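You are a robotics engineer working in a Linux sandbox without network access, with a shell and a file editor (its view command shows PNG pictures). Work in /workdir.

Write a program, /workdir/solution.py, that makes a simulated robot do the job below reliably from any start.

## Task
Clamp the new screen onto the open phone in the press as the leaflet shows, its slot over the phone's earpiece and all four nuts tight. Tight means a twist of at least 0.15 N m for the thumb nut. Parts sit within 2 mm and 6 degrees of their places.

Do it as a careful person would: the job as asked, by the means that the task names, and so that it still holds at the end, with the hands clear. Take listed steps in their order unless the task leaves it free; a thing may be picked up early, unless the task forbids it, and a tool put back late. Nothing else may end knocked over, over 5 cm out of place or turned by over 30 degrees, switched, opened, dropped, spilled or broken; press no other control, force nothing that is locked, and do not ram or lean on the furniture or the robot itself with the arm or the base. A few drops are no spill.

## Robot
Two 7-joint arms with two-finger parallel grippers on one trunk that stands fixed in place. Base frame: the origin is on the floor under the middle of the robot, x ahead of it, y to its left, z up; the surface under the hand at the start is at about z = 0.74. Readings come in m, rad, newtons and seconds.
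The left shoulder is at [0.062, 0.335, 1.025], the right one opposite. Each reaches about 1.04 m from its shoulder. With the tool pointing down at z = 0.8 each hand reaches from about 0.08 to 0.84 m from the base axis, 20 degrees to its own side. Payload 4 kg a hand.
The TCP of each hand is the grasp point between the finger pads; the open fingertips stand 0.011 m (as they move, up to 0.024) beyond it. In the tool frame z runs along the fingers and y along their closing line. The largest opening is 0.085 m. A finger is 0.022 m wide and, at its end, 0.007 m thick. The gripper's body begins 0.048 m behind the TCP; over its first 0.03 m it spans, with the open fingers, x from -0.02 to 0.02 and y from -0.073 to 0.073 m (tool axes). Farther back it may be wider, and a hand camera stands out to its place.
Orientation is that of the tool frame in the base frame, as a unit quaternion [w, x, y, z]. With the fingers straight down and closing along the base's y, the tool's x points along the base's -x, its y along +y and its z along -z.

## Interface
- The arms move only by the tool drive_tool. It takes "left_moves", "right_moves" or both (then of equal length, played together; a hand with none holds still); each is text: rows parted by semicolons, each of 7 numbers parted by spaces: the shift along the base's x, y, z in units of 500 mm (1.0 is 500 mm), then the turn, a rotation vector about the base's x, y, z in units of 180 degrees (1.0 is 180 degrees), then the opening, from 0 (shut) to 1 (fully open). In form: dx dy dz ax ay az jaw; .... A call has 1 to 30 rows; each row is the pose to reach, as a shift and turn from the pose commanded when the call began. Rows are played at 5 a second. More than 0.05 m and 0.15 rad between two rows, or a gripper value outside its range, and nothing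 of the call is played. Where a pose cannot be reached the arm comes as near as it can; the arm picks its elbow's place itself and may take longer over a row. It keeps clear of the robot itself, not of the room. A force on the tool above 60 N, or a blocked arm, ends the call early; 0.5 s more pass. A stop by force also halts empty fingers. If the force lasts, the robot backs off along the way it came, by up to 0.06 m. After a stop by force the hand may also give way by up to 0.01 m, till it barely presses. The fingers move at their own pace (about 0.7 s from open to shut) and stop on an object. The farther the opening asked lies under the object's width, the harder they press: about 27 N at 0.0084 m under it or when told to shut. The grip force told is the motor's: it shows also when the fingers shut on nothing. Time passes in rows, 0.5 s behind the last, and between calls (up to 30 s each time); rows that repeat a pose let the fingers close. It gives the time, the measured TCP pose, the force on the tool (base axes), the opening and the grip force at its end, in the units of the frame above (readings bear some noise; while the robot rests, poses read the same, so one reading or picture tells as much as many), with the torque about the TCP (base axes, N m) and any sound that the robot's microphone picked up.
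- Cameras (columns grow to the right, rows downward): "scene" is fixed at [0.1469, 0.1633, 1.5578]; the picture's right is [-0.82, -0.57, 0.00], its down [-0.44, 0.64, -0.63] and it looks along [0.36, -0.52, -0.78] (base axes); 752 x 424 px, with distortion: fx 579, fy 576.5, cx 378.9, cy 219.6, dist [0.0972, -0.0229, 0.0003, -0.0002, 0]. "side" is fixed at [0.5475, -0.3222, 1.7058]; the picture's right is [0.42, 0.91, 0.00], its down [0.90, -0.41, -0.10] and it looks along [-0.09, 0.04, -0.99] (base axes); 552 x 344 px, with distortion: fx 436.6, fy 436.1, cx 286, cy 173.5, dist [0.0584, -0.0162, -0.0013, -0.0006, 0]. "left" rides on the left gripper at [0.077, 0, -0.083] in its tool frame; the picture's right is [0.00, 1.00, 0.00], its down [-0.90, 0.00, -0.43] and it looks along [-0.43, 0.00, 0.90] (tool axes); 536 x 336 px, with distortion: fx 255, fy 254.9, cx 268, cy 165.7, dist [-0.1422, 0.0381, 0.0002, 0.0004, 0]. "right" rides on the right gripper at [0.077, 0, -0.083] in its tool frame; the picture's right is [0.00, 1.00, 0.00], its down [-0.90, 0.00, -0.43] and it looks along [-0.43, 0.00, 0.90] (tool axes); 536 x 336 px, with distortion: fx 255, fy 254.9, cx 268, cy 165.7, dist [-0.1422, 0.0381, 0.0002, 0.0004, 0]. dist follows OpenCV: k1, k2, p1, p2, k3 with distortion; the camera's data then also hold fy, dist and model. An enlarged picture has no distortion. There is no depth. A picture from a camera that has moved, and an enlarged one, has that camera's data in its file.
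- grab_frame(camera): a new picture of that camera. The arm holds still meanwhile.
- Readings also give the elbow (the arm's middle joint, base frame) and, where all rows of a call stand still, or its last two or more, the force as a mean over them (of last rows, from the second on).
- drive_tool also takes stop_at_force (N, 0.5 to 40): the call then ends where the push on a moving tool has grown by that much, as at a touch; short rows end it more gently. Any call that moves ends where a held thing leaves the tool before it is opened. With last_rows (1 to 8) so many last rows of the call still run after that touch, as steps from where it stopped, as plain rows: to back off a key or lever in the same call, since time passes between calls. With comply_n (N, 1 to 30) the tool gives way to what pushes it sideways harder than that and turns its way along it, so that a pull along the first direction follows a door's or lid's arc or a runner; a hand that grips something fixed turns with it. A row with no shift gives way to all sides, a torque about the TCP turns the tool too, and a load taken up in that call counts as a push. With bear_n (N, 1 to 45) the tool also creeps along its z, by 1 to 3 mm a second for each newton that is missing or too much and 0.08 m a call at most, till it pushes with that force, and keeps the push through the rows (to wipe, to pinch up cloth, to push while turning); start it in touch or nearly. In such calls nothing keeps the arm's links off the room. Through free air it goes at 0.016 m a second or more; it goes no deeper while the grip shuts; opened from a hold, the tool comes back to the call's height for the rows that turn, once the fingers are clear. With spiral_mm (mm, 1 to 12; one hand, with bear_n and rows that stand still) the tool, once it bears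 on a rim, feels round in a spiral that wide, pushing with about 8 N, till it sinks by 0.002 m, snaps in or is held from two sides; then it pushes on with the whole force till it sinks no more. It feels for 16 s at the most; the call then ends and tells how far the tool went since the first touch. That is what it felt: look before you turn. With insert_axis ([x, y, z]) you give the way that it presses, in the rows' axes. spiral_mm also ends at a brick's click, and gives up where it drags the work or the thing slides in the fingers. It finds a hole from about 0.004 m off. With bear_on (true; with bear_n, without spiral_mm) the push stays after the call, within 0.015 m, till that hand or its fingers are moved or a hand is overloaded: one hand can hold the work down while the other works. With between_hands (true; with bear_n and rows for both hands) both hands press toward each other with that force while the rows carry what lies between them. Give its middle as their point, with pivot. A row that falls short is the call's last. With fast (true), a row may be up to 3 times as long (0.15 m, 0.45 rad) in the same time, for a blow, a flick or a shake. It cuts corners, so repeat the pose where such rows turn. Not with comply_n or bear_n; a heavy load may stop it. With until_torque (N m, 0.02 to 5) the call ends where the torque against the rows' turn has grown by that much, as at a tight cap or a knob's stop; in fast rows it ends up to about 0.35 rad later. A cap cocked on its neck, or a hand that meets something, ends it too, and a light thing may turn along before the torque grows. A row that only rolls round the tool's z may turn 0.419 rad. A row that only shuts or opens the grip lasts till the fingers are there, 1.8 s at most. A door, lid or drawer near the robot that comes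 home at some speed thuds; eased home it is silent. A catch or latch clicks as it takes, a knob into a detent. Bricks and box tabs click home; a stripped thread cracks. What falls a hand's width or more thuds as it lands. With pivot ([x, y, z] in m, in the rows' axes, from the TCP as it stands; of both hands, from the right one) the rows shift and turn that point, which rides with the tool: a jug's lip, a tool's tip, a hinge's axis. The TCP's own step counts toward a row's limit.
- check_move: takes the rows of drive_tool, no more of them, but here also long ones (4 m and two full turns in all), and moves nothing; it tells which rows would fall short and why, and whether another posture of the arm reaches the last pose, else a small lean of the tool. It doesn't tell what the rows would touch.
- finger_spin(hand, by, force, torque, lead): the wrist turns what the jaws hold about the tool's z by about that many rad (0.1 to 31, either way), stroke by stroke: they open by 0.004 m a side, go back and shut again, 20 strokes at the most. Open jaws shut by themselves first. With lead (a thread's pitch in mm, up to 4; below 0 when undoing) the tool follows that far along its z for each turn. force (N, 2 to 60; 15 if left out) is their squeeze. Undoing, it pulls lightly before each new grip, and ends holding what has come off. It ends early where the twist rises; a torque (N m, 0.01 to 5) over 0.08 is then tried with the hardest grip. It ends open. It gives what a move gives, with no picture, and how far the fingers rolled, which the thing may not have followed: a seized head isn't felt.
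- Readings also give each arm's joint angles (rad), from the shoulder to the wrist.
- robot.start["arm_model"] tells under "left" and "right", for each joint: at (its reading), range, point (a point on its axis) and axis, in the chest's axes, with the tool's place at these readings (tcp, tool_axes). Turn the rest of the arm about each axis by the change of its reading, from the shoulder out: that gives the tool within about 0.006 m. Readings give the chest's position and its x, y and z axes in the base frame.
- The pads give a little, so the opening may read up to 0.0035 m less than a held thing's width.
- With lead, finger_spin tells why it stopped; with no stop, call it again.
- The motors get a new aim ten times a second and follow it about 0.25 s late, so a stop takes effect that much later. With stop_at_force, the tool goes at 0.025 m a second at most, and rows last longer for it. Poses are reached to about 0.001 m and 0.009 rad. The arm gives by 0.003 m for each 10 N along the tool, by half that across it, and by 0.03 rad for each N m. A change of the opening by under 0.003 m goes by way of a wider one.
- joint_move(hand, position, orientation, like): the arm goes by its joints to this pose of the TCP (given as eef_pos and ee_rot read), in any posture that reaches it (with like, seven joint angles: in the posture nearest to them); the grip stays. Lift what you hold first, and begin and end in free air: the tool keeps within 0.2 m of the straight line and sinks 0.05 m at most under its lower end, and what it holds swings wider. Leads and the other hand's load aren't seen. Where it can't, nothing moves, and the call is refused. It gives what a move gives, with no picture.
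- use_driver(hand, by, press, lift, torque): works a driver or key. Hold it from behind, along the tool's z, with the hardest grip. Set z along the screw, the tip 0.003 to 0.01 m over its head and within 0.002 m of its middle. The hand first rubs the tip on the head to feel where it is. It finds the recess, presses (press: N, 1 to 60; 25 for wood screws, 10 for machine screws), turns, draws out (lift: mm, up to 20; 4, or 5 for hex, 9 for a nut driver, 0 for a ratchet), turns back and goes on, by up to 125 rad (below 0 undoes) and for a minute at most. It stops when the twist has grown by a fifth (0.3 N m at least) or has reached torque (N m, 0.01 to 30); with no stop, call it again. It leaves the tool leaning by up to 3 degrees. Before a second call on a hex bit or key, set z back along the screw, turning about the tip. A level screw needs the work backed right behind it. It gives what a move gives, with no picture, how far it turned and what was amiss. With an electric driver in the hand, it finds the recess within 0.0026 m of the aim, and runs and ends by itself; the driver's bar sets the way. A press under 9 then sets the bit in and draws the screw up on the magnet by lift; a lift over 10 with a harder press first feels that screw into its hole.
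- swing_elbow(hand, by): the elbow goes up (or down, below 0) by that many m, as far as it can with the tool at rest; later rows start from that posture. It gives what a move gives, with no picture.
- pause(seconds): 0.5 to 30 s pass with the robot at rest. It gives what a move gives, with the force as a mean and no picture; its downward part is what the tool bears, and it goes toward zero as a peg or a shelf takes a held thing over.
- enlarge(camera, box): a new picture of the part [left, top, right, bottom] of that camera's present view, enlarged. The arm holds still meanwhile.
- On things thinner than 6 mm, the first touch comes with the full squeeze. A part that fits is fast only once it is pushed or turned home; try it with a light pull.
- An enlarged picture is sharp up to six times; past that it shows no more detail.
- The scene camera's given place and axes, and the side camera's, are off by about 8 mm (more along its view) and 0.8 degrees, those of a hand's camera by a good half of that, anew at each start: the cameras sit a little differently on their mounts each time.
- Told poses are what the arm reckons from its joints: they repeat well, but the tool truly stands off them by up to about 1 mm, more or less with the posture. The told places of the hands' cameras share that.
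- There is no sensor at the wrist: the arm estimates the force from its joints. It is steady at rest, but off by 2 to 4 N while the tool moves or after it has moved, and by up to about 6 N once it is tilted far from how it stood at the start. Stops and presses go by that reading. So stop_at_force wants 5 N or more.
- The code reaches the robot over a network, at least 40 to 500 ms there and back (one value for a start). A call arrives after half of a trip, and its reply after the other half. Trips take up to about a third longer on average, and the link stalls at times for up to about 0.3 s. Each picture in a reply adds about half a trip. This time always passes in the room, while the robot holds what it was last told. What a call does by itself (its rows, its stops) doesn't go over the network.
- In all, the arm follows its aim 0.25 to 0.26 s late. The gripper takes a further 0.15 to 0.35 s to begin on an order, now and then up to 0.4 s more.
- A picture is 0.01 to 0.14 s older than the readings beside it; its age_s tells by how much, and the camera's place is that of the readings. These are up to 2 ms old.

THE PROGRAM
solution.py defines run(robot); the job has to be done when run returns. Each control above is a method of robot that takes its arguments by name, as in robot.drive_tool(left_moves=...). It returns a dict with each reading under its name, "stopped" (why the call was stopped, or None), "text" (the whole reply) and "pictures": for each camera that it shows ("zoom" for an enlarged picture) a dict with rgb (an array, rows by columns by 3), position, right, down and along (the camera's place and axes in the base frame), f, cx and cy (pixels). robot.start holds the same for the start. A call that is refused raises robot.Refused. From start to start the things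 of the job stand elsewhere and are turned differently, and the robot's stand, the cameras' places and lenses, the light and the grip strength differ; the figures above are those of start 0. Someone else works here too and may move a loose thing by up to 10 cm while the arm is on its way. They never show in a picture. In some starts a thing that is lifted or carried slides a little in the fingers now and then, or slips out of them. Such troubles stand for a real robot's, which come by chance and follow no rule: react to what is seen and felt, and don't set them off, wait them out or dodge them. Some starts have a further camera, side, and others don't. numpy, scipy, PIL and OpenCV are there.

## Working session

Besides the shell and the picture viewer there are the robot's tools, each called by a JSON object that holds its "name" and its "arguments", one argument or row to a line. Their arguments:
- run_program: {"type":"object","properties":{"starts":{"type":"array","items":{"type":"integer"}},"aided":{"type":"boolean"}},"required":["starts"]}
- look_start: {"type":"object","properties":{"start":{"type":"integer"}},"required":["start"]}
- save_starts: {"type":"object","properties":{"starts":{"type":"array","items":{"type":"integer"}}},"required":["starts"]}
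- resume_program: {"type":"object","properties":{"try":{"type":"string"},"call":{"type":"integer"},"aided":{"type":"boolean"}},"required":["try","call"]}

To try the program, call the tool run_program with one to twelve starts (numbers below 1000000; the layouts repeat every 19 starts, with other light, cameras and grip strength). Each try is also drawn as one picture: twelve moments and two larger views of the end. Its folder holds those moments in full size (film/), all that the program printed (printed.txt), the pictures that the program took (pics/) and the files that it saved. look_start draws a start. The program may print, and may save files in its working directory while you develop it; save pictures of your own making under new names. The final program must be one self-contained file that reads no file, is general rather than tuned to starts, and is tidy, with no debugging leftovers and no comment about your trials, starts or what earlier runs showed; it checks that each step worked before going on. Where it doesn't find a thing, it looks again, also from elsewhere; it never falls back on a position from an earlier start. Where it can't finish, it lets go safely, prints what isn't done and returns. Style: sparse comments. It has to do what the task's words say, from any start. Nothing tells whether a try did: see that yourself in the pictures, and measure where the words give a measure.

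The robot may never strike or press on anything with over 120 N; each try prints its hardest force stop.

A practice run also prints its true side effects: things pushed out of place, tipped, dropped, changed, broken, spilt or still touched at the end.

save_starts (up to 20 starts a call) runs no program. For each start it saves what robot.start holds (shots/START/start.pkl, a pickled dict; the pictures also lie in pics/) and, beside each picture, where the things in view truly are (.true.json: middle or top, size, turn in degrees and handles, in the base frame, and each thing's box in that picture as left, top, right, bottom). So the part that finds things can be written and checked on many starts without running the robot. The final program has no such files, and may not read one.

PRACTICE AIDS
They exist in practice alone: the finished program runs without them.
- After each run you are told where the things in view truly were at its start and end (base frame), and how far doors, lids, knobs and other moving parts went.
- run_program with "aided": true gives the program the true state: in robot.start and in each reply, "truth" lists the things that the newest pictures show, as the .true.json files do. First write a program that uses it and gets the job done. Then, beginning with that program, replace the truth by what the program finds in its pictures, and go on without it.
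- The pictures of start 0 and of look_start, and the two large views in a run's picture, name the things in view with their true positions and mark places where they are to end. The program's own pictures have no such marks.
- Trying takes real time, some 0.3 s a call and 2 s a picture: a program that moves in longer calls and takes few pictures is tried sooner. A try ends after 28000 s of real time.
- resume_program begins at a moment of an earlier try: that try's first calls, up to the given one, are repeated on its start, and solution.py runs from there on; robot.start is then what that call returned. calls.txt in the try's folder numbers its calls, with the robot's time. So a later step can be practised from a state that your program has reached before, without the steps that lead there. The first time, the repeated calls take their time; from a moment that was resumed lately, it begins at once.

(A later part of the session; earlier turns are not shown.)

```bash
cd /workdir; wc -l src/*; cat build.sh; cat w/final.py; cat src/h_job.py
```

```text
   80 src/a_base.py
   69 src/b_view.py
  268 src/c_models.py
  188 src/d_find.py
  234 src/e_arm.py
   85 src/f_setup.py
  194 src/g_grasp.py
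  577 src/h_job.py
 1695 total
cd /workdir; cat src/[a-z]_*.py w/dev.py "$@" > solution.py; python3 -c "import ast;ast.parse(open('solution.py').read())"; wc -l solution.py
import re,glob,ast
s=''.join(open(f).read() for f in sorted(glob.glob('/workdir/src/[a-z]_*.py')))
s=re.sub(r'(?m)^ *(log|keep)\(.*\n','',s)
s=re.sub(r' if not QUICK else .*','',s)
ast.parse(s); assert 'QUICK' not in s and '_tb' not in s
open('/workdir/solution.py','w').write(s); L=s.split('\n'); print(len(L),'lines; long:',[i+1 for i,l in enumerate(L) if len(l)>120])


PHONE_LEVEL, SCREEN_LEVEL, RIM_LEVEL, BAR_LEVEL, NUT_LEVEL = np.array([4, 11, 12.6, 13.1, 31]) * MM
GAZES = [(0.0, -0.04), (0.0, 0.16), (-0.12, 0.16), (-0.12, -0.04),
         (-0.06, -0.12), (-0.17, 0.06), (-0.06, 0.28), (0.04, 0.06), (-0.06, 0.06)]
SPOTS = [(x, y) for x in np.arange(-0.16, 0.06, 0.03) for y in np.arange(-0.02, 0.23, 0.03) if x < -0.11 or y > 0.09]
PROPS = [pose((0, y, STUD_TOP), (side * roll, 0, 0))
         for y, side, roll in itertools.product((-STUD_Y, STUD_Y), (-1, 1), (0.35, 0.62, 0.9, 1.15))]
SLIDES = list(itertools.product((0, 0.13, -0.13, 0.28, -0.28), (0, 6), (0, 6, -6, 13, -13)))
SQUEEZE, PITCH, TWIST = 8.5 * MM, 1 * MM, 0.22


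class Part:
    def __init__(self, kind, T, view=None, askew=False):
        self.kind, self.T, self.view, self.askew = kind, T, view, askew

    def distance(self, T):
        return np.linalg.norm((self.T - T)[:2, 3])

    def coincides(self, other, view):
        """Whether both lie at one place, or on one line of sight."""
        a, b = (apply(part.T, (0, 0, self.kind.face)) - view.T[:3, 3] for part in (self, other))
        return min(self.distance(other.T), np.linalg.norm(a * b[2] / a[2] - b)) < 0.8 * self.kind.width


def resting_planes(kind, stray):
    """The forms that a part may show, each with a plane in the press frame that it may lie on."""
    if not stray:
        return [(kind, pose(kind.rest * UP))]
    fallen = {NUT: [ON_EDGE], BAR: [STRIP_UP, ON_SIDE]}.get(kind, [])
    return ([(kind, pose(level * UP)) for level in (-0.012, 0.0, 0.013, 0.025)]
            + [(form, pose(level * UP)) for form in fallen for level in (-0.012, 0.0, 0.013)[:1 + 2 * (kind is BAR)]]
            + [(kind, plane) for plane in PROPS if not fallen])


def squared(kind, hold):
    """A part's pose in the tool frame once the pads have centred it and turned it flush."""
    across = np.array([0, np.sign(hold[1, 1]) if kind.period else 1, 0])
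    up = unit(hold[:3, 2] * (1, 0, 1))
    T = pose(hold[:3, 3] * (1, 0, 1))
    T[:3, :3] = np.c_[np.cross(across, up), across, up]
    return T


def mismatch(kind, T, goal):
    """How far a corner of a part at T lies sideways from where it would at the goal."""
    return np.abs(kind.corners(inv(goal) @ T) - kind.corners(np.eye(4)))[:, :2].max()


class Job:
    def __init__(self, arm, bench):
        self.arm, self.bench = arm, bench
        self.loose, self.fitted, self.missed = [], [], []
        self.held = self.hold = None

    def wanted(self, kind):
        return kind.count - sum(part.kind is kind for part in self.fitted)

    def known(self, kind):
        return [part for part in self.loose if part.kind.name == kind.name]

    def misses(self, part):
        """How often a part of this kind was fetched from there in vain."""
        return sum(other.kind.name == part.kind.name and part.distance(other.T) < 0.012 for other in self.missed)

    def lacks(self, kind):
        return sum(self.misses(part) < 3 for part in self.known(kind)) < self.wanted(kind)

    def notice(self, view, middle=(-0.08, 0.08), span=(0.22, 0.33), strays=()):
        """Updates the loose parts from a view, keeping what it doesn't show. Strays may lie in any way."""
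        plate = self.bench.frame[2, 3]
        supports = [(PRESS, self.bench.frame)] + [(part.kind, part.T) for part in self.fitted]
        for kind in filter(self.wanted, PARTS):
            guesses = [(part.kind, part.T, True) for part in self.known(kind)]
            for form, plane in resting_planes(kind, kind in strays):
                at, half = ((0, 0), (0.14, 0.07)) if tilt_of(plane) else (middle, span)
                chart = Map(view, self.bench.frame @ plane @ pose(form.face * UP), np.subtract(at, half),
                            np.add(at, half), 1.5 * MM)
                guesses += [(form, T, False) for score, T in match(chart, form, kind.count + 2) if score > 0.35]
            rated = [(*recognise(view, form, T, plate, supports, expected), form) for form, T, expected in guesses]
            seen = [Part(form, T, view) for sure, T, form in sorted(rated, key=lambda found: -found[0])
                    if sure > 0.42 and self.bench.clearance(T[:3, 3]) > -0.01]
            fitted, kept = [part for part in self.fitted if part.kind is kind], []
            for part in seen + self.known(kind):
                if not any(part.coincides(other, view) for other in fitted + kept):
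                    kept.append(part)
            if len(kept) > self.wanted(kind):
                kept = [p for p in kept if p in seen or not view.sees(view.project(kind.corners(p.T))).all()]
            self.loose = [part for part in self.loose if part.kind.name != kind.name] + kept
            log("  notice", kind.name, len(kept), sorted([round(float(r[0]), 2) for r in rated if r[0]])[::-1][:6], *[tag(p.kind) + show(inv(self.bench.frame) @ p.T) for p in kept if p.view is view])

    def search(self, kinds, near=None):
        """Looks from one place after another until all parts of these kinds are known."""
        points = [self.bench.at(x, y, 0)[:3, 3] for x, y in GAZES]
        self.rise(0.07)
        for turn, point in itertools.product((0, 0.7), ([] if near is None else [near]) + points):
            missing = list(filter(self.lacks, kinds))
            if not missing:
                break
            if gaze(self.arm, point, 0.29 - 0.1 * turn, yaw_of(self.bench.frame) + np.pi + turn):
                self.notice(self.arm.look(), strays=missing if turn or near is not None else ())

    def obstacles(self, but=None):
        tops = [apply(part.T, part.kind.tops) for part in self.loose + self.fitted if part is not but]
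        return np.vstack([apply(self.bench.frame, PRESS.tops)] + tops)

    @property
    def ceiling(self):
        """The height over the plate at which things are carried."""
        return self.obstacles()[:, 2].max() - self.bench.frame[2, 3] + CARRY - STUD_TOP

    def rise(self, height=0.0):
        """Lifts the fingertips and their load to that height over the plate, and to the ceiling at least."""
        lack = self.bench.frame[2, 3] + max(height, self.ceiling) - self.arm.lowest
        return lack < 0.001 or self.arm.go(raised(self.arm.aim, lack), 0.01)

    def hover(self, T):
        """Brings the hand over T at the ceiling's height."""
        hull = np.vstack([hand_hull(self.arm.opening), self.arm.load])
        over = raised(T, self.bench.frame[2, 3] + self.ceiling - apply(T, hull)[:, 2].min())
        self.rise()
        return self.arm.travel(self.arm.within_reach(over, over[:3, 3], FULL_REACH - 0.0005))

    def plan(self, part, place):
        return plan_grasp(self.arm, part.kind, part.T, self.obstacles(part), place)

    def look_again(self, part):
        """The part as the hand's camera sees it now, or None if it is gone from there."""
        view = self.arm.look()
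        self.notice(view, apply(inv(self.bench.frame), part.T[:3, 3])[:2], (0.17, 0.17))
        seen = [other for other in self.known(part.kind) if other.view is view]
        return min(seen, key=lambda other: other.distance(part.T), default=None)

    def forget(self, part):
        self.loose = [other for other in self.loose if other is not part]

    def approach(self, part, place):
        """Hovers over a part until it is seen to lie under the hand. Gives the part and its grasp, or None."""
        arm = self.arm
        grasp = self.plan(part, place)
        for _ in range(4):
            self.rise()
            there = grasp and arm.set_jaw(grasp[2]) and arm.travel(raised(part.T @ grasp[1], HOVER))
            if not there:
                there = gaze(arm, part.T[:3, 3], 0.18, yaw_of(self.bench.frame) + np.pi)
            found = self.look_again(part) if there else None
            self.forget(part)
            if found is None:
                self.missed += [part] * 2
                return None
            part, grasp = found, self.plan(found, place)
            log(" grasp", grasp and grasp[0], grasp and grasp[1], grasp and grasp[2])
            if grasp is None or grasp[0] > 3 and self.misses(part) == 2:
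                self.make_room(part, place)
                return None
            change = inv(arm.aim) @ raised(part.T @ grasp[1], HOVER)
            if np.linalg.norm(change[:3, 3]) < 0.025 and np.linalg.norm(rotvec(change)) < 0.3:
                return part, grasp
        return None

    def make_room(self, part, place):
        """Pushes a part that can't be gripped where it lies."""
        arm = self.arm
        push = plan_push(arm, part.kind, part.T, self.obstacles(part), place)
        log(" push", push and push[0], push and inv(self.bench.frame) @ push[1], push and push[2])
        if push is None:
            return
        _, start, shift = push
        arm.set_jaw(0.001)
        if arm.travel(raised(start, HOVER)) and arm.go(raised(start, 0.012), 0.005, stop_at_force=8):
            arm.settle(arm.aim)
            if not arm.feel_down(0.012, 7):
                arm.go(pose(shift) @ start, 0.002, stop_at_force=12)
                arm.go(pose(-0.003 * unit(shift)) @ arm.aim)
        self.forget(part)

    def inspect(self, part, grasp):
        """Lowers the open fingers to just above a part and looks. Gives the part as seen from there, or None."""
        arm, kind, (_, G, opening) = self.arm, part.kind, grasp
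        target = part.T @ G
        above = kind.size[2] + 0.005 - apply(G, hand_hull(kind.width)[:4])[:, 2].min()
        arm.jaw = opening
        if not (arm.go(raised(target, HOVER)) and arm.go(raised(target, above), 0.005, stop_at_force=10)):
            return None
        view = arm.look(kind.corners(part.T, 0.008))
        self.forget(part)
        agree, kind, T = identify(view, kind, part.T)
        log(" low look", agree, T is not None and inv(self.bench.frame) @ T, tag(kind))
        keep(view, kind or NUT, T if kind else part.T)
        if agree < 0.5:
            return None
        seen = Part(kind, levelled(kind, T), view, kind in DISC and tilt_of(T) > 0.12)
        if not kind.period:
            seen.T = flat(*seen.T[:3, 3], yaw_of(part.T))
        return seen

    def pick(self, part, grasp):
        """Takes the part under the fingers and lifts it. True if it is then seen to sit square in the hand."""
        arm, kind, (_, G, opening) = self.arm, part.kind, grasp
        above = kind.size[2] + 0.003 - apply(G, hand_hull(kind.width)[:4])[:, 2].min()
        arm.jaw = opening
        arm.settle(raised(part.T @ G, above), 0.02)
        if arm.feel_down(above, 7):
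            log(" touched", arm.tips - part.T[2, 3])
            if arm.tips > part.T[2, 3] + max(0.75 * kind.size[2] - 0.001, 0.001):
                return False
            arm.go(raised(arm.aim, fingertip(kind.width) - fingertip(opening) + 0.0003))
        arm.set_jaw(kind.width - SQUEEZE, 2)
        log(" closed", arm.opening, arm.read("grasp_force"), inv(arm.tool) @ part.T)
        self.held, self.hold = part, squared(kind, inv(arm.tool) @ part.T)
        square = self.see_hold(search=False) or kind is NUT or kind in RIGHTED
        if not square or abs(arm.opening - kind.width + 0.001) > 0.0035:
            self.let_go(opening)
            return False
        arm.load = kind.corners(self.hold)
        start, height = arm.aim, max(0.012, self.bench.frame[2, 3] + self.ceiling - arm.lowest)
        arm.drive([raised(start, up) for up in np.r_[np.arange(0.002, 0.011, 0.002), np.linspace(0.01, height, 8)[1:]]])
        return not part.askew and self.see_hold()

    def tip(self, part):
        """Swings a fallen part toward upright. False if there is no room for that where it lies."""
        arm, kind = self.arm, part.kind
        plan = plan_tip(arm, kind, part.T, self.obstacles())
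        log(" tip", plan and inv(self.bench.frame) @ plan[0][0], plan and inv(self.bench.frame) @ plan[0][-1])
        if plan is None:
            return False
        poses, after = plan
        self.rise(0.055)
        arm.set_jaw(kind.width + 0.008)
        if arm.travel(raised(poses[0], HOVER)) and arm.go(raised(poses[0], 0.006), 0.005, stop_at_force=10):
            arm.settle(arm.aim)
            if arm.feel_down(0.006, 7):
                arm.go(raised(arm.aim, 0.001))
            arm.set_jaw(kind.width - SQUEEZE, 2)
            log(" tip grip", arm.opening, arm.read("grasp_force"), inv(poses[0]) @ arm.tool)
            swung = arm.drive([raised(arm.aim, 0.004), raised(arm.aim, 0.008)] + poses[1:])
            if swung:
                arm.feel_down(0.0125, 6)
                arm.go(raised(arm.aim, 0.0003))
                part = Part(RIGHTED[kind], after)
            log(" tip end", arm.reply["stopped"], arm.opening, inv(poses[-1]) @ arm.tool, arm.read("joint angles"))
            arm.set_jaw(kind.width + 0.008, 2)
            arm.go(arm.aim @ pose(-RETREAT * swung * UP), 0.004)
        self.loose.append(part)
        return True

    def let_go(self, opening=None):
        self.arm.set_jaw(opening or self.held.kind.width + 0.007, 2)
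        self.held, self.arm.load = None, np.zeros((0, 3))

    def see_hold(self, view=None, search=True):
        """Finds the held part in the hand anew. False if it is gone or isn't seen."""
        arm, kind = self.arm, self.held.kind
        if not arm.grips:
            log(" lost")
            return False
        view = view or arm.look(kind.corners(arm.tool @ self.hold, 0.012))
        best = 0.0, None
        for tip, drop, slide in SLIDES if search else SLIDES[:1]:
            guess = view.tool @ self.hold @ pose((slide * MM, 0, -drop * MM), (0, tip, 0))
            best = max(best, refit(kind, view, guess, (4, 1, 1.5, 0.5, 2, 1.5))[::-1], key=lambda found: found[0])
            if best[0] > 0.7:
                break
        log(" hold", best[0], best[0] and inv(view.tool) @ best[1], best[0] and inv(view.tool @ self.hold) @ best[1])
        keep(view, kind, best[1] if best[0] else view.tool @ self.hold)
        if best[0] > 0.45:
            self.hold = inv(view.tool) @ best[1]
            arm.load = kind.corners(self.hold)
        return best[0] > 0.45

    def free_spot(self):
        """A place on the mat for the part in the hand, with room to turn it over if it needs that; or None."""
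        arm, kind, obstacles = self.arm, self.held.kind, self.obstacles()
< truncated lines 291-303 >
        return None

    def put_back(self):
        """Sets down what the hand holds: a nut or bar on a free spot, anything else where it was taken from."""
        arm, part = self.arm, self.held
        if arm.grips:
            spot = None if part.kind in (PAD, PHONE, SCREEN) else self.free_spot()
            log(" spot", spot is not None and inv(self.bench.frame) @ spot)
            part = Part(part.kind, part.T if spot is None else spot)
            level = part.T @ inv(self.hold)
            if not (feasible(arm, level, arm.opening) and self.hover(level)) and arm.grips:
                self.rise()
                arm.go(pose((part.T - arm.tool @ self.hold)[:3, 3] * (1, 1, 0)) @ arm.aim)
        if arm.grips:
            arm.feel_down(arm.lowest - TABLE + 0.004, 7, 0.003)
            self.loose.append(part)
        self.let_go()

    def put(self, place, entry, floor):
        """Brings the held part to its place and lets go once it is down there.

        It may meet something from the height entry on, and the fingertips come to rest at the height floor.
        """
        arm, bench, kind = self.arm, self.bench, self.held.kind
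        place = best_turn(arm, kind, self.hold, place)
        if place is None or not self.hover(place @ inv(self.hold)) or not arm.grips:
            return False
        view = arm.look(np.vstack([PRESS.corners(bench.frame), kind.corners(arm.tool @ self.hold)]))
        press, agree = fit(PRESS, [view], bench.frame, (1, 1, 0.05, 0.02, 0.02, 0.3), (1.5, 1, 0.6))
        log(" local press", agree, inv(bench.frame) @ press)
        if agree > 0.2 and kind is not SCREEN:
            place = press @ inv(bench.frame) @ place
        over, fresh, tries = entry + 0.003 - bench.height(place), True, 0
        while tries < 5 and self.see_hold(view):
            target, view = place @ inv(self.hold), None
            if cramped(arm, kind, target) or tilt_of(inv(arm.aim) @ target) > 0.35:
                return False
            tries += 0.5
            if fresh or mismatch(kind, arm.tool @ self.hold, place) > (0.6 + 0.2 * tries) * MM:
                arm.go(raised(target, max(over, arm.aim[2, 3] - target[2, 3])))
                arm.go(raised(target, over), 0.005, stop_at_force=10)
                arm.settle(raised(target, over), kind.size[0] / 2)
                fresh = False
                continue
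            arm.feel_down(arm.aim[2, 3] - target[2, 3] + 0.003, 7)
            gap = min((arm.tool @ self.hold - place)[2, 3], arm.tips - bench.frame[2, 3] - floor)
            log(" down", arm.reply["stopped"] is not None, (arm.tool @ self.hold - place)[2, 3], arm.tips - bench.frame[2, 3], inv(place) @ arm.tool @ self.hold, arm.read("contact_force"))
            if gap < 1.6 * MM and arm.grips:
                if kind is SCREEN:
                    # The phone's rim deflects the fingertips while the screen still hangs above it.
                    arm.settle(raised(target, (arm.aim - target)[2, 3] + 0.0008), kind.size[0] / 2)
                    log(" recentred", inv(place) @ arm.tool @ self.hold)
                else:
                    arm.go(raised(arm.aim, 0.0002))
                self.let_go()
                return True
            arm.go(raised(arm.aim, target[2, 3] + over - arm.aim[2, 3]), 0.005)
            fresh = True
        return False

    def confirm(self, kind, place, guess=None):
        """The part, if it is seen at its place; the screen may still ride on the phone's rim."""
        arm = self.arm
        slack = np.array((12, 12, 4) if kind is SCREEN else (1.5, 1.5, 2)) * MM
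        for turn in (None, 0.0, 1.2):
            self.rise(0.055)
            if turn is None and np.linalg.norm((arm.tool - place)[:2, 3]) > 0.03:
                continue
            if turn is not None and not gaze(arm, place[:3, 3], 0.17, yaw_of(self.bench.frame) + np.pi + turn):
                continue
            view = arm.look(kind.corners(place, 0.012))
            T, agree = refit(kind, view, place if guess is None else guess, (2, 2, 1.5, 0.5, 1, 2))
            off = inv(place) @ T
            log(" seated", agree, off)
            keep(view, kind, T)
            square = tilt_of(off) < 0.04 and abs(yaw_of(off)) < 0.25
            if agree > (0.4 if kind in (BAR, NUT) else 0.62) and square and (np.abs(off[:3, 3]) < slack).all():
                return Part(kind, T, view)
        return None

    def fetch(self, part, place):
        """One go at a part. True if it is then in the hand, fit to be put in its place."""
        part, grasp = self.approach(part, place) or (None, None)
        seen = part and self.inspect(part, grasp)
        if not seen or seen.kind in RIGHTED and self.tip(seen):
            return False
        if seen.kind is not part.kind or seen.kind in RIGHTED or abs((seen.T - part.T)[2, 3]) > 0.004:
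            grasp = self.plan(seen, place)
        turn = np.linalg.norm(rotvec(inv(self.arm.aim) @ seen.T @ grasp[1])) if grasp else np.inf
        if part.distance(seen.T) > 0.004 or turn > 0.55 or (seen.kind is ON_EDGE) != (part.kind is ON_EDGE):
            self.loose.append(seen)
            return False
        return self.pick(seen, grasp) and seen.kind in PARTS

    def install(self, kind, place, entry, floor=0.0):
        """Fetches a part of this kind and puts it in its place, as often as it takes."""
        last = None
        for _ in range(20):
            log("install", kind.name, self.arm.reply["t"])
            if last is not None or not self.known(kind):
                self.search([kind], last)
            if not self.known(kind):
                raise Trouble("the %s is nowhere to be seen" % kind.name)
            part = min(self.known(kind), key=lambda p: (self.misses(p) // 3, self.bench.height(p.T) < kind.rest + 0.008,
                                                        p.kind is kind, (self.plan(p, place) or [np.inf])[0]))
            # A part that was dropped or nudged may have come to lie at its place.
            landed = last is not None and part.distance(place) < (15 if kind is SCREEN else 3) * MM
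            done = landed and self.confirm(kind, place, part.T if kind is SCREEN else None)
            if not done:
                placed = self.fetch(part, place) and self.put(place, entry, floor)
                let_go = placed or self.held is not None and not self.arm.grips
                last = self.arm.tool[:3, 3] * (1, 1, 0) + TABLE * UP if let_go else part.T[:3, 3]
                if not let_go:
                    self.missed.append(part)
                if self.held is not None:
                    self.put_back()
                done = let_go and self.confirm(kind, place)
            if done:
                self.forget(part)
                self.fitted.append(done)
                return done
            self.rise(0.055)
        raise Trouble("the %s could not be put in its place" % kind.name)

    def stand_over(self, x, y, height, yaw, opening):
        """Hovers over a point of the press, leaning only if it must. Gives the pose with the fingertips there."""
        T = self.bench.at(x, y, height + fingertip(opening), yaw) @ DOWN
        T = pose(T[:3, 3], rotvec(self.arm.within_reach(raised(T, 0.005), T[:3, 3], FULL_REACH - 0.001)))
        self.rise()
        self.arm.set_jaw(opening)
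        if not (self.hover(T) or self.rise(0.09) and self.hover(T)):
            raise Trouble("the arm has no way to the press")
        return T

    def probe(self, x, y, expected, opening=0.012):
        """The height over the plate of what the fingertips feel at a point."""
        arm = self.arm
        T = self.stand_over(x, y, expected, np.pi, opening)
        if not arm.go(raised(T, 0.003), 0.005, stop_at_force=6) or arm.feel_down(0.01, 6, 0.8 * MM):
            return arm.tips - self.bench.frame[2, 3]
        return -np.inf

    def seat(self, screen, place):
        """Slides the screen with the fingertips. True once it is felt to lie down inside the phone's rim."""
        arm, top = self.arm, SCREEN_LEVEL + SCREEN.size[2]
        for radius in (0, 1.5 * MM, 2.5 * MM, 1.5 * MM, 3 * MM, None):
            x, y, _ = apply(inv(self.bench.frame), (screen.T + place)[:3, 3] / 2)
            height = self.probe(x, y, top + 0.001, 0.022)
            log(" screen top", height)
            if abs(height - top) < 0.55 * MM and screen.distance(place) < 2 * MM:
                return True
            if radius is None or not -0.001 < height - top < 0.004:
                break
            pressed, error = raised(arm.aim, -0.0025), (place - screen.T)[:3, 3] * (1, 1, 0)
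            centred = flat(*pressed[:3, 3] + error, yaw_of(inv(screen.T) @ place)) @ pose(turn=rotvec(pressed))
            circles = [flat(radius * np.cos(a), radius * np.sin(a), 0) @ centred for a in np.linspace(0, 4 * np.pi, 20)]
            log(" drag", error, radius)
            arm.go(pressed, MM)
            arm.go(pose(unit(error) * MM) @ centred, MM, hold=2)
            if radius:
                arm.drive(circles + [centred] * 2)
            screen = self.confirm(SCREEN, place)
            if screen is None:
                break
        return False

    def take_back(self, part):
        """Counts a part as loose again."""
        self.fitted.remove(part)
        self.loose.append(part)

    def lay_screen(self, phone):
        place = flat(*phone.T[:2, 3], self.bench.frame[2, 3] + SCREEN_LEVEL, yaw_of(phone.T))
        for _ in range(3):
            screen = self.install(SCREEN, place, RIM_LEVEL + 0.0025, RIM_LEVEL)
            if self.seat(screen, place):
                return
            self.take_back(screen)
        raise Trouble("the screen won't lie down in the phone")

    def spin(self, stud, top, angle, **options):
        """Screws a nut down by an angle; its top is at that height. Gives how far it went if the twist stopped it."""
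        arm = self.arm
        yaw = arm.heading(self.bench.at(*stud, 0)[:3, 3]) - yaw_of(self.bench.frame) + np.pi + 1.1
        T = self.stand_over(*stud, top, yaw, NUT.width + 0.008)
        for _ in range(3):
            arm.settle(raised(T, 0.003))
            if not arm.feel_down(0.013, 8, 0.002) or arm.tips - self.bench.frame[2, 3] < top - 0.006:
                break
            arm.go(raised(arm.aim, 0.008))
        else:
            raise Trouble("the fingers won't go round a nut")
        arm.reply = arm.robot.finger_spin(hand=arm.side, by=float(angle), lead=PITCH / MM, **options)
        arm.aim, arm.jaw = arm.tool, arm.opening
        log(" spin", angle, options, arm.reply["stopped"], arm.reply["fingers rolled"], arm.tips - self.bench.frame[2, 3])
        return arm.reply["fingers rolled"] if "twist" in (arm.reply["stopped"] or "") else np.inf

    def run_down(self, stud, bar_top):
        """Screws a nut down till it almost meets the bar, which so stays level. Gives its top's height."""
        top = NUT_LEVEL + NUT.size[2]
        for turn in range(8):
            top = self.probe(*stud, top)
            log(" nut top", top, self.arm.reply["t"])
            gap = top - NUT.size[2] - bar_top
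            if gap < 0.7 * MM or turn > 1 and top > NUT_LEVEL + NUT.size[2] - 0.5 * MM:
                break
            advance = min(2.4 * PITCH, gap - 0.3 * MM)
            self.spin(stud, top, advance / PITCH * 2 * np.pi)
            top -= advance / 2
        return top

    def fasten(self, stud, bar_top):
        """Sets a nut on a stud and runs it down, anew if it doesn't take the thread. Gives its top's height."""
        for _ in range(3):
            nut = self.install(NUT, self.bench.at(*stud, NUT_LEVEL), STUD_TOP)
            top = self.run_down(stud, bar_top) if not QUICK else bar_top + NUT.size[2]
            if abs(top - NUT.size[2] - bar_top) < MM:
                nut.T = self.bench.at(*stud, top - NUT.size[2]) if not QUICK else nut.T
                return top
            if bar_top + NUT.size[2] < top < NUT_LEVEL + NUT.size[2] - MM:
                break
            self.take_back(nut)
        raise Trouble("a nut won't run down its stud")

    def tighten(self, tops):
        """Goes round the nuts until each resists the twist, and again, since one nut shifts the others' load."""
        for repeat in range(3):
            rolls = {}
            for stud in list(tops) * 6:
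                if rolls.get(stud, np.inf) == np.inf:
                    rolls[stud] = self.spin(stud, tops[stud], 2.5, torque=TWIST)
            if max(rolls.values()) == np.inf:
                raise Trouble("a nut won't tighten")
            if repeat and max(rolls.values()) < 0.6:
                break

    def do(self, steps):
        """Works through the leaflet, striking each step off the list once it is checked."""
        bench = self.bench
        self.search(PARTS)
        self.install(PAD, bench.at(0, 0, 0), GUIDE_TOP)
        steps.pop(0)
        phone = self.install(PHONE, bench.at(0, 0, PHONE_LEVEL), GUIDE_TOP)
        steps.pop(0)
        self.lay_screen(phone)
        steps.pop(0)
        bar_tops = {}
        for x in (STUD_X, -STUD_X):
            self.install(BAR, bench.at(x, 0, BAR_LEVEL, np.pi / 2), STUD_TOP, BAR_LEVEL)
            bar_tops[x] = self.probe(x, 0, BAR_LEVEL + BAR.size[2])
            log("bar top", bar_tops[x])
            if abs(bar_tops[x] - BAR_LEVEL - BAR.size[2]) > 1.5 * MM:
                raise Trouble("a bar doesn't lie on the screen")
        steps.pop(0)
        x, y = max(itertools.product((STUD_X, -STUD_X), (STUD_Y, -STUD_Y)),
                   key=lambda stud: self.arm.stretch(bench.at(*stud, 0) @ DOWN))
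        tops = {stud: self.fasten(stud, bar_tops[stud[0]]) for stud in ((x, y), (-x, -y), (x, -y), (-x, y))}
        steps.pop(0)
        self.tighten(tops) if not QUICK else None
        steps.pop(0)

    def leave(self):
        """Sets down whatever the hand holds and takes it clear."""
        if self.held is not None:
            self.put_back()
        self.rise(0.08)
        gaze(self.arm, self.bench.at(-0.06, 0, 0)[:3, 3], 0.3, yaw_of(self.bench.frame) + np.pi)


def run(robot):
    steps = ["pad into the press", "phone onto the pad", "screen into the phone", "bars onto the studs",
             "nuts onto the studs", "nuts tightened"]
    job = None
    try:
        arms = [Arm(robot, side) for side in ("left", "right")]
        bench = Bench(find_press(robot, arms))
        arm, idle = sorted(arms, key=lambda a: np.linalg.norm(a.shoulder - bench.at(0, 0.02, 0)[:3, 3]))
        park(idle, arm, bench)
        arm.bench = bench
        job = Job(arm, bench)
        calibrate(arm, bench)
        job.do(steps)
    except (Trouble, robot.Refused) as trouble:
        log(_tb.format_exc())
        print("Stopped: %s." % trouble)
    try:
        if job is not None:
            job.leave()
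    except robot.Refused as refusal:
        print("The hand could not be taken clear: %s." % refusal)
    print("Not done: %s." % ", ".join(steps) if steps else "The screen is clamped.")
```

```bash
cd /workdir; wc runs/039_start129/log.txt runs/041_start132/log.txt; cut -c1-170 runs/039_start129/log.txt | head -120
```

```text
   220   3575  19056 runs/039_start129/log.txt
  1129  22679 119493 runs/041_start132/log.txt
  1349  26254 138549 total
[4]   notice phone 1 [0.65] (-70.4 98.1 -9.0 | -0.7 -5.9 -1.4)
[4]   notice screen 1 [0.93] (24.7 -119.8 -1.0 | 0.0 0.0 0.1)
[4]   notice bar 1 [0.99] (51.6 173.9 -12.0 | 0.0 0.0 41.8)
[4]   notice nut 3 [0.76, 0.55, 0.45, 0.31] (-153.1 203.1 -12.0 | 0.0 0.0 0.0) (-28.4 192.9 -12.0 | 0.0 0.0 -0.0) (-5.4 93.4 -12.0 | 0.0 0.0 -0.4)
[6]   notice phone 1 [0.7, 0.69, 0.18] (-68.7 98.2 -8.2 | -0.6 -4.8 -1.6)
[6]   notice screen 1 [0.6] (25.3 -120.3 -1.0 | 0.0 0.0 0.1)
[6]   notice bar 2 [0.99, 0.6] (-113.6 17.8 -12.0 | 0.0 0.0 76.5) (52.0 174.2 -12.0 | 0.0 0.0 41.8)
[6]   notice nut 4 [0.96, 0.96, 0.9, 0.83, 0.83, 0.44] (-27.8 192.9 -12.0 | 0.0 0.0 -0.0) (-183.8 34.5 -12.0 | 0.0 0.0 0.0) (-152.8 203.3 -12.0 | 0.0 0.0 -0.0) (-5.5 93.1
[7] install phone 130.7
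[11]  seated 0.0 (0.0 0.0 0.0 | 0.0 0.0 0.0)
[13]  seated 0.0 (0.0 0.0 0.0 | 0.0 0.0 0.0)
[13] install phone 139.2
[15]   notice phone 1 [0.54, 0.5, 0.34] (-68.6 99.0 -5.4 | 0.2 -6.3 -1.4)
[15]   notice screen 1 [0.85, 0.85] (24.8 -120.2 -1.0 | 0.0 0.0 0.1)
[15]   notice bar 2 [0.96, 0.96, 0.87, 0.87] (51.9 174.2 -12.0 | 0.0 0.0 41.9) (-113.9 17.8 -12.0 | 0.0 0.0 76.5)
[15]   notice nut 4 [0.89, 0.89, 0.55, 0.55, 0.33, 0.31] (-184.1 34.5 -12.0 | 0.0 0.0 0.0) (-28.2 193.2 -12.0 | 0.0 0.0 -0.0)
[18]   notice phone 1 [0.72, 0.72] (-69.0 98.9 -6.1 | 0.0 -6.3 -1.3)
[18]   notice screen 1 []
[18]   notice bar 2 [0.6, 0.6, 0.53] (51.7 174.1 -12.0 | 0.0 0.0 42.0) (-114.2 17.5 -12.0 | 0.0 0.0 76.6)
[18]   notice nut 4 [0.83, 0.83, 0.37, 0.37] (-28.3 193.0 -12.0 | 0.0 0.0 -0.0)
[18]  grasp None None None
[18]  push 4.6573 (6.6 97.1 28.5 | 180.0 0.0 -1.3) [-0.02500609  0.01364553  0.        ]
[27] install phone 177.0
[31]   notice phone 1 [0.64, 0.64, 0.62] (-86.0 99.7 -12.0 | 0.0 0.0 -1.5)
[31]   notice screen 1 [0.88, 0.88] (24.9 -120.4 -1.0 | 0.0 0.0 0.1)
[31]   notice bar 2 [1.0, 1.0, 0.93, 0.93] (51.7 173.9 -12.0 | 0.0 0.0 41.9) (-114.0 17.5 -12.0 | 0.0 0.0 76.5)
[31]   notice nut 4 [0.97, 0.97, 0.91, 0.91, 0.73, 0.73] (-7.7 90.6 -12.0 | 0.0 0.0 0.0) (-184.2 34.2 -12.0 | 0.0 0.0 0.0) (-153.4 203.0 -12.0 | 0.0 0.0 -0.0) (-28.4 193.
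[33]   notice phone 1 [0.76, 0.76] (-86.2 99.6 -12.0 | 0.0 0.0 -1.5)
[33]   notice screen 1 []
[33]   notice bar 2 [0.94, 0.94] (-114.2 17.4 -12.0 | 0.0 0.0 76.6)
[33]   notice nut 4 [0.99, 0.99, 0.95, 0.95, 0.9, 0.9] (-7.7 90.6 -12.0 | 0.0 0.0 -0.0) (-184.5 34.0 -12.0 | 0.0 0.0 -0.0) (-28.4 192.9 -12.0 | 0.0 0.0 -0.0) (-153.6 202.
[33]  grasp None None None
[33]  push 67.1714 (-162.1 101.6 15.9 | 180.0 0.0 -1.5) [0.01439208 0.00589155 0.        ]
[41] install phone 210.5
[45]   notice phone 1 [0.67, 0.67, 0.67, 0.67, 0.67] (-75.1 100.1 -12.0 | 0.0 0.0 -2.8)
[45]   notice screen 1 [0.72, 0.72] (25.0 -120.4 -1.0 | 0.0 0.0 0.1)
[45]   notice bar 2 [0.95, 0.95, 0.6, 0.46] (-113.7 17.6 -12.0 | 0.0 0.0 76.6) (51.9 174.0 -12.0 | 0.0 0.0 42.3)
[45]   notice nut 4 [0.89, 0.89, 0.87, 0.87, 0.83, 0.83] (-183.9 34.1 -12.0 | 0.0 0.0 0.0) (-2.5 90.4 -12.0 | 0.0 0.0 0.0) (-28.0 192.8 -12.0 | 0.0 0.0 -0.0) (-153.0 202.
[47]   notice phone 1 [0.76, 0.76] (-75.5 100.0 -12.0 | 0.0 0.0 -2.6)
[47]   notice screen 1 []
[47]   notice bar 2 [0.91, 0.91] (-114.3 17.5 -12.0 | 0.0 0.0 76.6)
[47]   notice nut 4 [0.91, 0.91, 0.89, 0.89, 0.88, 0.88] (-184.6 34.1 -12.0 | 0.0 0.0 0.0) (-2.7 90.6 -12.0 | 0.0 0.0 0.0) (-28.3 193.1 -12.0 | 0.0 0.0 -0.0) (-153.7 203.
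[47]  grasp None None None
[47]  push 71.4646 (-73.5 144.0 15.9 | 180.0 0.0 87.4) [ 0.00561038 -0.014504    0.        ]
[55] install phone 247.1
[59]   notice phone 1 [0.67, 0.67, 0.67, 0.67, 0.67, 0.26] (-73.4 91.1 -12.0 | 0.0 0.0 0.0)
[59]   notice screen 1 [0.88, 0.88] (25.1 -120.1 -1.0 | 0.0 0.0 0.1)
[59]   notice bar 2 [0.94, 0.94, 0.91, 0.91] (-114.1 12.0 -12.0 | 0.0 0.0 72.6) (51.9 174.1 -12.0 | 0.0 0.0 42.0)
[59]   notice nut 4 [0.88, 0.88, 0.87, 0.86, 0.77, 0.77] (-183.8 34.4 -12.0 | 0.0 0.0 0.0) (-0.5 90.6 -12.0 | 0.0 0.0 0.0) (-153.0 203.1 -12.0 | 0.0 0.0 -0.0) (-28.0 193.
[61]   notice phone 1 [0.77, 0.77] (-73.8 91.1 -12.0 | 0.0 0.0 0.1)
[61]   notice screen 1 []
[61]   notice bar 2 [0.92, 0.92, 0.6] (-114.7 11.8 -12.0 | 0.0 0.0 72.7) (51.9 174.4 -12.0 | 0.0 0.0 41.8)
[61]   notice nut 4 [0.96, 0.95, 0.94, 0.94, 0.86, 0.86] (-184.6 34.2 -12.0 | 0.0 0.0 -0.0) (-0.4 90.7 -12.0 | 0.0 0.0 0.0) (-28.3 193.4 -12.0 | 0.0 0.0 -0.0) (-153.6 203
[61]  grasp None None None
[61]  push 72.7914 (-149.8 91.0 15.9 | 180.0 0.0 0.1) [0.01421859 0.00629874 0.        ]
[69] install phone 284.7
[73]   notice phone 1 [0.65, 0.65, 0.65, 0.65, 0.65, 0.24] (-62.8 92.3 -12.0 | 0.0 0.0 -0.9)
[73]   notice screen 1 [0.9, 0.9] (25.0 -120.1 -1.0 | 0.0 0.0 0.1)
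[73]   notice bar 2 [1.0, 1.0, 0.93, 0.93] (51.7 174.1 -12.0 | 0.0 0.0 42.0) (-114.2 12.1 -12.0 | 0.0 0.0 72.6)
[73]   notice nut 4 [0.89, 0.89, 0.87, 0.78, 0.78, 0.62] (-184.0 34.4 -12.0 | 0.0 0.0 -0.0) (10.2 90.6 -12.0 | 0.0 0.0 0.0) (-153.1 203.1 -12.0 | 0.0 0.0 -0.0) (-28.3 193
[75]   notice phone 1 [0.76, 0.76] (-62.8 92.1 -12.0 | 0.0 0.0 -0.8)
[75]   notice screen 1 []
[75]   notice bar 2 [0.87, 0.87, 0.6] (-114.4 12.0 -12.0 | 0.0 0.0 72.6) (51.7 174.4 -12.0 | 0.0 0.0 42.1)
[75]   notice nut 4 [0.96, 0.96, 0.93, 0.93, 0.8, 0.8] (-184.2 34.4 -12.0 | 0.0 0.0 -0.0) (10.4 90.6 -12.0 | 0.0 0.0 0.0) (-28.2 193.2 -12.0 | 0.0 0.0 -0.0)
[75]  grasp None None None
[75]  push 72.9465 (-138.8 93.2 15.9 | 180.0 0.0 -0.8) [0.01432056 0.00606333 0.        ]
[83] install phone 317.4
[87]   notice phone 1 [0.67, 0.67, 0.67, 0.67, 0.67, 0.36] (-52.0 92.9 -12.0 | 0.0 0.0 -1.9)
[87]   notice screen 1 [0.87, 0.87] (25.1 -120.3 -1.0 | 0.0 0.0 0.1)
[87]   notice bar 2 [0.99, 0.99, 0.92, 0.92] (52.1 173.9 -12.0 | 0.0 0.0 41.9) (-114.0 11.8 -12.0 | 0.0 0.0 72.6)
[87]   notice nut 4 [0.89, 0.89, 0.85, 0.78, 0.78, 0.45] (-183.9 34.2 -12.0 | 0.0 0.0 -0.0) (21.0 90.1 -12.0 | 0.0 0.0 0.0) (-28.1 192.9 -12.0 | 0.0 0.0 -0.0) (-153.0 202
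[89]   notice phone 1 [0.75, 0.75] (-52.4 92.8 -12.0 | 0.0 0.0 -1.9)
[89]   notice screen 1 []
[89]   notice bar 2 [0.6, 0.6, 0.33] (51.6 174.1 -12.0 | 0.0 0.0 42.0) (-114.6 11.8 -12.0 | 0.0 0.0 72.6)
[89]   notice nut 4 [0.91, 0.91, 0.75, 0.75, 0.6, 0.6] (20.8 90.1 -12.0 | 0.0 0.0 0.0) (-28.4 192.9 -12.0 | 0.0 0.0 -0.0) (-184.5 34.1 -12.0 | 0.0 0.0 -0.0)
[89]  grasp None None None
[89]  push 72.9933 (-128.3 95.3 15.9 | 180.0 0.0 -1.9) [0.01442796 0.00580314 0.        ]
[97] install phone 351.1
[101]   notice phone 1 [0.67, 0.66, 0.66, 0.66, 0.66, 0.13] (-41.4 94.1 -12.0 | 0.0 0.0 -2.8)
[101]   notice screen 1 [0.88, 0.88, 0.22] (24.9 -119.9 -1.0 | 0.0 0.0 0.1)
[101]   notice bar 2 [0.99, 0.99, 0.9, 0.9, 0.29] (51.9 174.1 -12.0 | 0.0 0.0 41.9) (-114.0 12.2 -12.0 | 0.0 0.0 72.6)
[101]   notice nut 4 [0.92, 0.92, 0.87, 0.52, 0.5, 0.46] (-183.8 34.5 -12.0 | 0.0 0.0 -0.0) (31.5 89.9 -12.0 | 0.0 0.0 -0.0) (-28.1 193.1 -12.0 | 0.0 0.0 -0.0) (-152.9 20
[103]   notice phone 1 [0.75, 0.75] (-41.7 93.9 -12.0 | 0.0 0.0 -2.6)
[103]   notice screen 1 []
[103]   notice bar 2 [0.6, 0.6, 0.14] (51.6 174.4 -12.0 | 0.0 0.0 41.9) (-114.6 11.9 -12.0 | 0.0 0.0 72.6)
[103]   notice nut 4 [0.92, 0.92, 0.56, 0.51] (31.4 90.0 -12.0 | 0.0 0.0 0.0) (-28.5 193.3 -12.0 | 0.0 0.0 -0.0) (-184.6 34.3 -12.0 | 0.0 0.0 -0.0)
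[103]  grasp None None None
[103]  push 71.684 (-39.7 137.8 15.9 | 180.0 0.0 87.4) [-0.00690787 -0.01393283  0.        ]
[111] install phone 388.6
[115]   notice phone 1 [0.63, 0.63, 0.63, 0.63, 0.63, 0.23] (-43.6 93.0 -12.0 | 0.0 0.0 0.0)
[115]   notice screen 1 [0.88, 0.88] (24.8 -120.1 -1.0 | 0.0 0.0 0.1)
[115]   notice bar 2 [0.99, 0.99, 0.86, 0.86] (51.7 173.9 -12.0 | 0.0 0.0 41.9) (-114.3 11.9 -12.0 | 0.0 0.0 72.4)
[115]   notice nut 4 [0.89, 0.89, 0.88, 0.88, 0.59, 0.59] (-184.1 34.3 -12.0 | 0.0 0.0 -0.0) (31.5 89.7 -12.0 | 0.0 0.0 0.0) (-153.1 202.9 -12.0 | 0.0 0.0 -0.0) (-28.3 19
[117]   notice phone 1 [0.76, 0.76] (-44.1 92.9 -12.0 | 0.0 0.0 0.1)
[117]   notice screen 1 []
[117]   notice bar 2 [0.6, 0.6, 0.07] (51.3 174.2 -12.0 | 0.0 0.0 41.9) (-115.1 11.7 -12.0 | 0.0 0.0 72.6)
[117]   notice nut 4 [0.99, 0.99, 0.63, 0.63, 0.54] (31.2 89.7 -12.0 | 0.0 0.0 0.0) (-28.7 193.1 -12.0 | 0.0 0.0 -0.0) (-184.9 34.0 -12.0 | 0.0 0.0 -0.0)
[117]  grasp None None None
[117]  push 70.7394 (-120.1 92.8 15.9 | 180.0 0.0 0.1) [0.01422039 0.00629466 0.        ]
[125] install phone 424.4
[129]   notice phone 1 [0.66, 0.65, 0.65, 0.65, 0.65, 0.22] (-33.0 93.6 -12.0 | 0.0 0.0 -1.1)
[129]   notice screen 1 [0.88, 0.88] (24.9 -120.2 -1.0 | 0.0 0.0 0.2)
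[129]   notice bar 2 [0.99, 0.99, 0.88, 0.88] (51.8 173.7 -12.0 | 0.0 0.0 42.0) (-114.1 11.7 -12.0 | 0.0 0.0 72.5)
[129]   notice nut 4 [0.88, 0.88, 0.86, 0.58, 0.58, 0.54] (-183.8 34.0 -12.0 | 0.0 0.0 -0.0) (39.9 89.4 -12.0 | 0.0 0.0 0.0) (-153.1 202.6 -12.0 | 0.0 0.0 -0.0) (-28.2 19
[131]   notice phone 1 [0.75, 0.75] (-33.3 93.5 -12.0 | 0.0 0.0 -1.2)
[131]   notice screen 1 []
[131]   notice bar 2 [0.6, 0.6, 0.54] (51.6 174.1 -12.0 | 0.0 0.0 41.9) (-114.6 11.3 -12.0 | 0.0 0.0 72.8)
[131]   notice nut 4 [0.91, 0.91, 0.56, 0.47, 0.39] (39.9 89.5 -12.0 | 0.0 0.0 0.0) (-28.5 193.0 -12.0 | 0.0 0.0 -0.0) (-184.5 33.8 -12.0 | 0.0 0.0 -0.0)
[131]  grasp None None None
[131]  push 72.8303 (-109.3 95.0 15.9 | 180.0 0.0 -1.2) [0.01435379 0.00598424 0.        ]
[139] install phone 459.8
[143]   notice phone 1 [0.64, 0.64, 0.64, 0.64, 0.63] (-22.4 94.7 -12.0 | 0.0 0.0 -2.3)
[143]   notice screen 1 [0.89, 0.89] (25.0 -120.2 -1.0 | 0.0 0.0 0.1)
[143]   notice bar 2 [0.98, 0.98, 0.85, 0.85] (51.8 174.0 -12.0 | 0.0 0.0 41.9) (-114.0 11.8 -12.0 | 0.0 0.0 72.6)
[143]   notice nut 4 [0.9, 0.9, 0.88, 0.83, 0.83, 0.5] (-183.9 34.2 -12.0 | 0.0 0.0 -0.0) (50.5 89.1 -12.0 | 0.0 0.0 0.0) (-28.2 192.9 -12.0 | 0.0 0.0 -0.0) (-153.0 202.7
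[145]   notice phone 1 [0.74, 0.74] (-22.8 94.6 -12.0 | 0.0 0.0 -2.2)
[145]   notice screen 1 []
[145]   notice bar 2 [0.99, 0.99, 0.6] (51.4 174.2 -12.0 | 0.0 0.0 41.9) (-114.7 11.6 -12.0 | 0.0 0.0 72.9)
[145]   notice nut 4 [0.91, 0.91, 0.57] (50.2 89.3 -12.0 | 0.0 0.0 0.0) (-28.7 193.2 -12.0 | 0.0 0.0 -0.0)
[145]  grasp None None None
```

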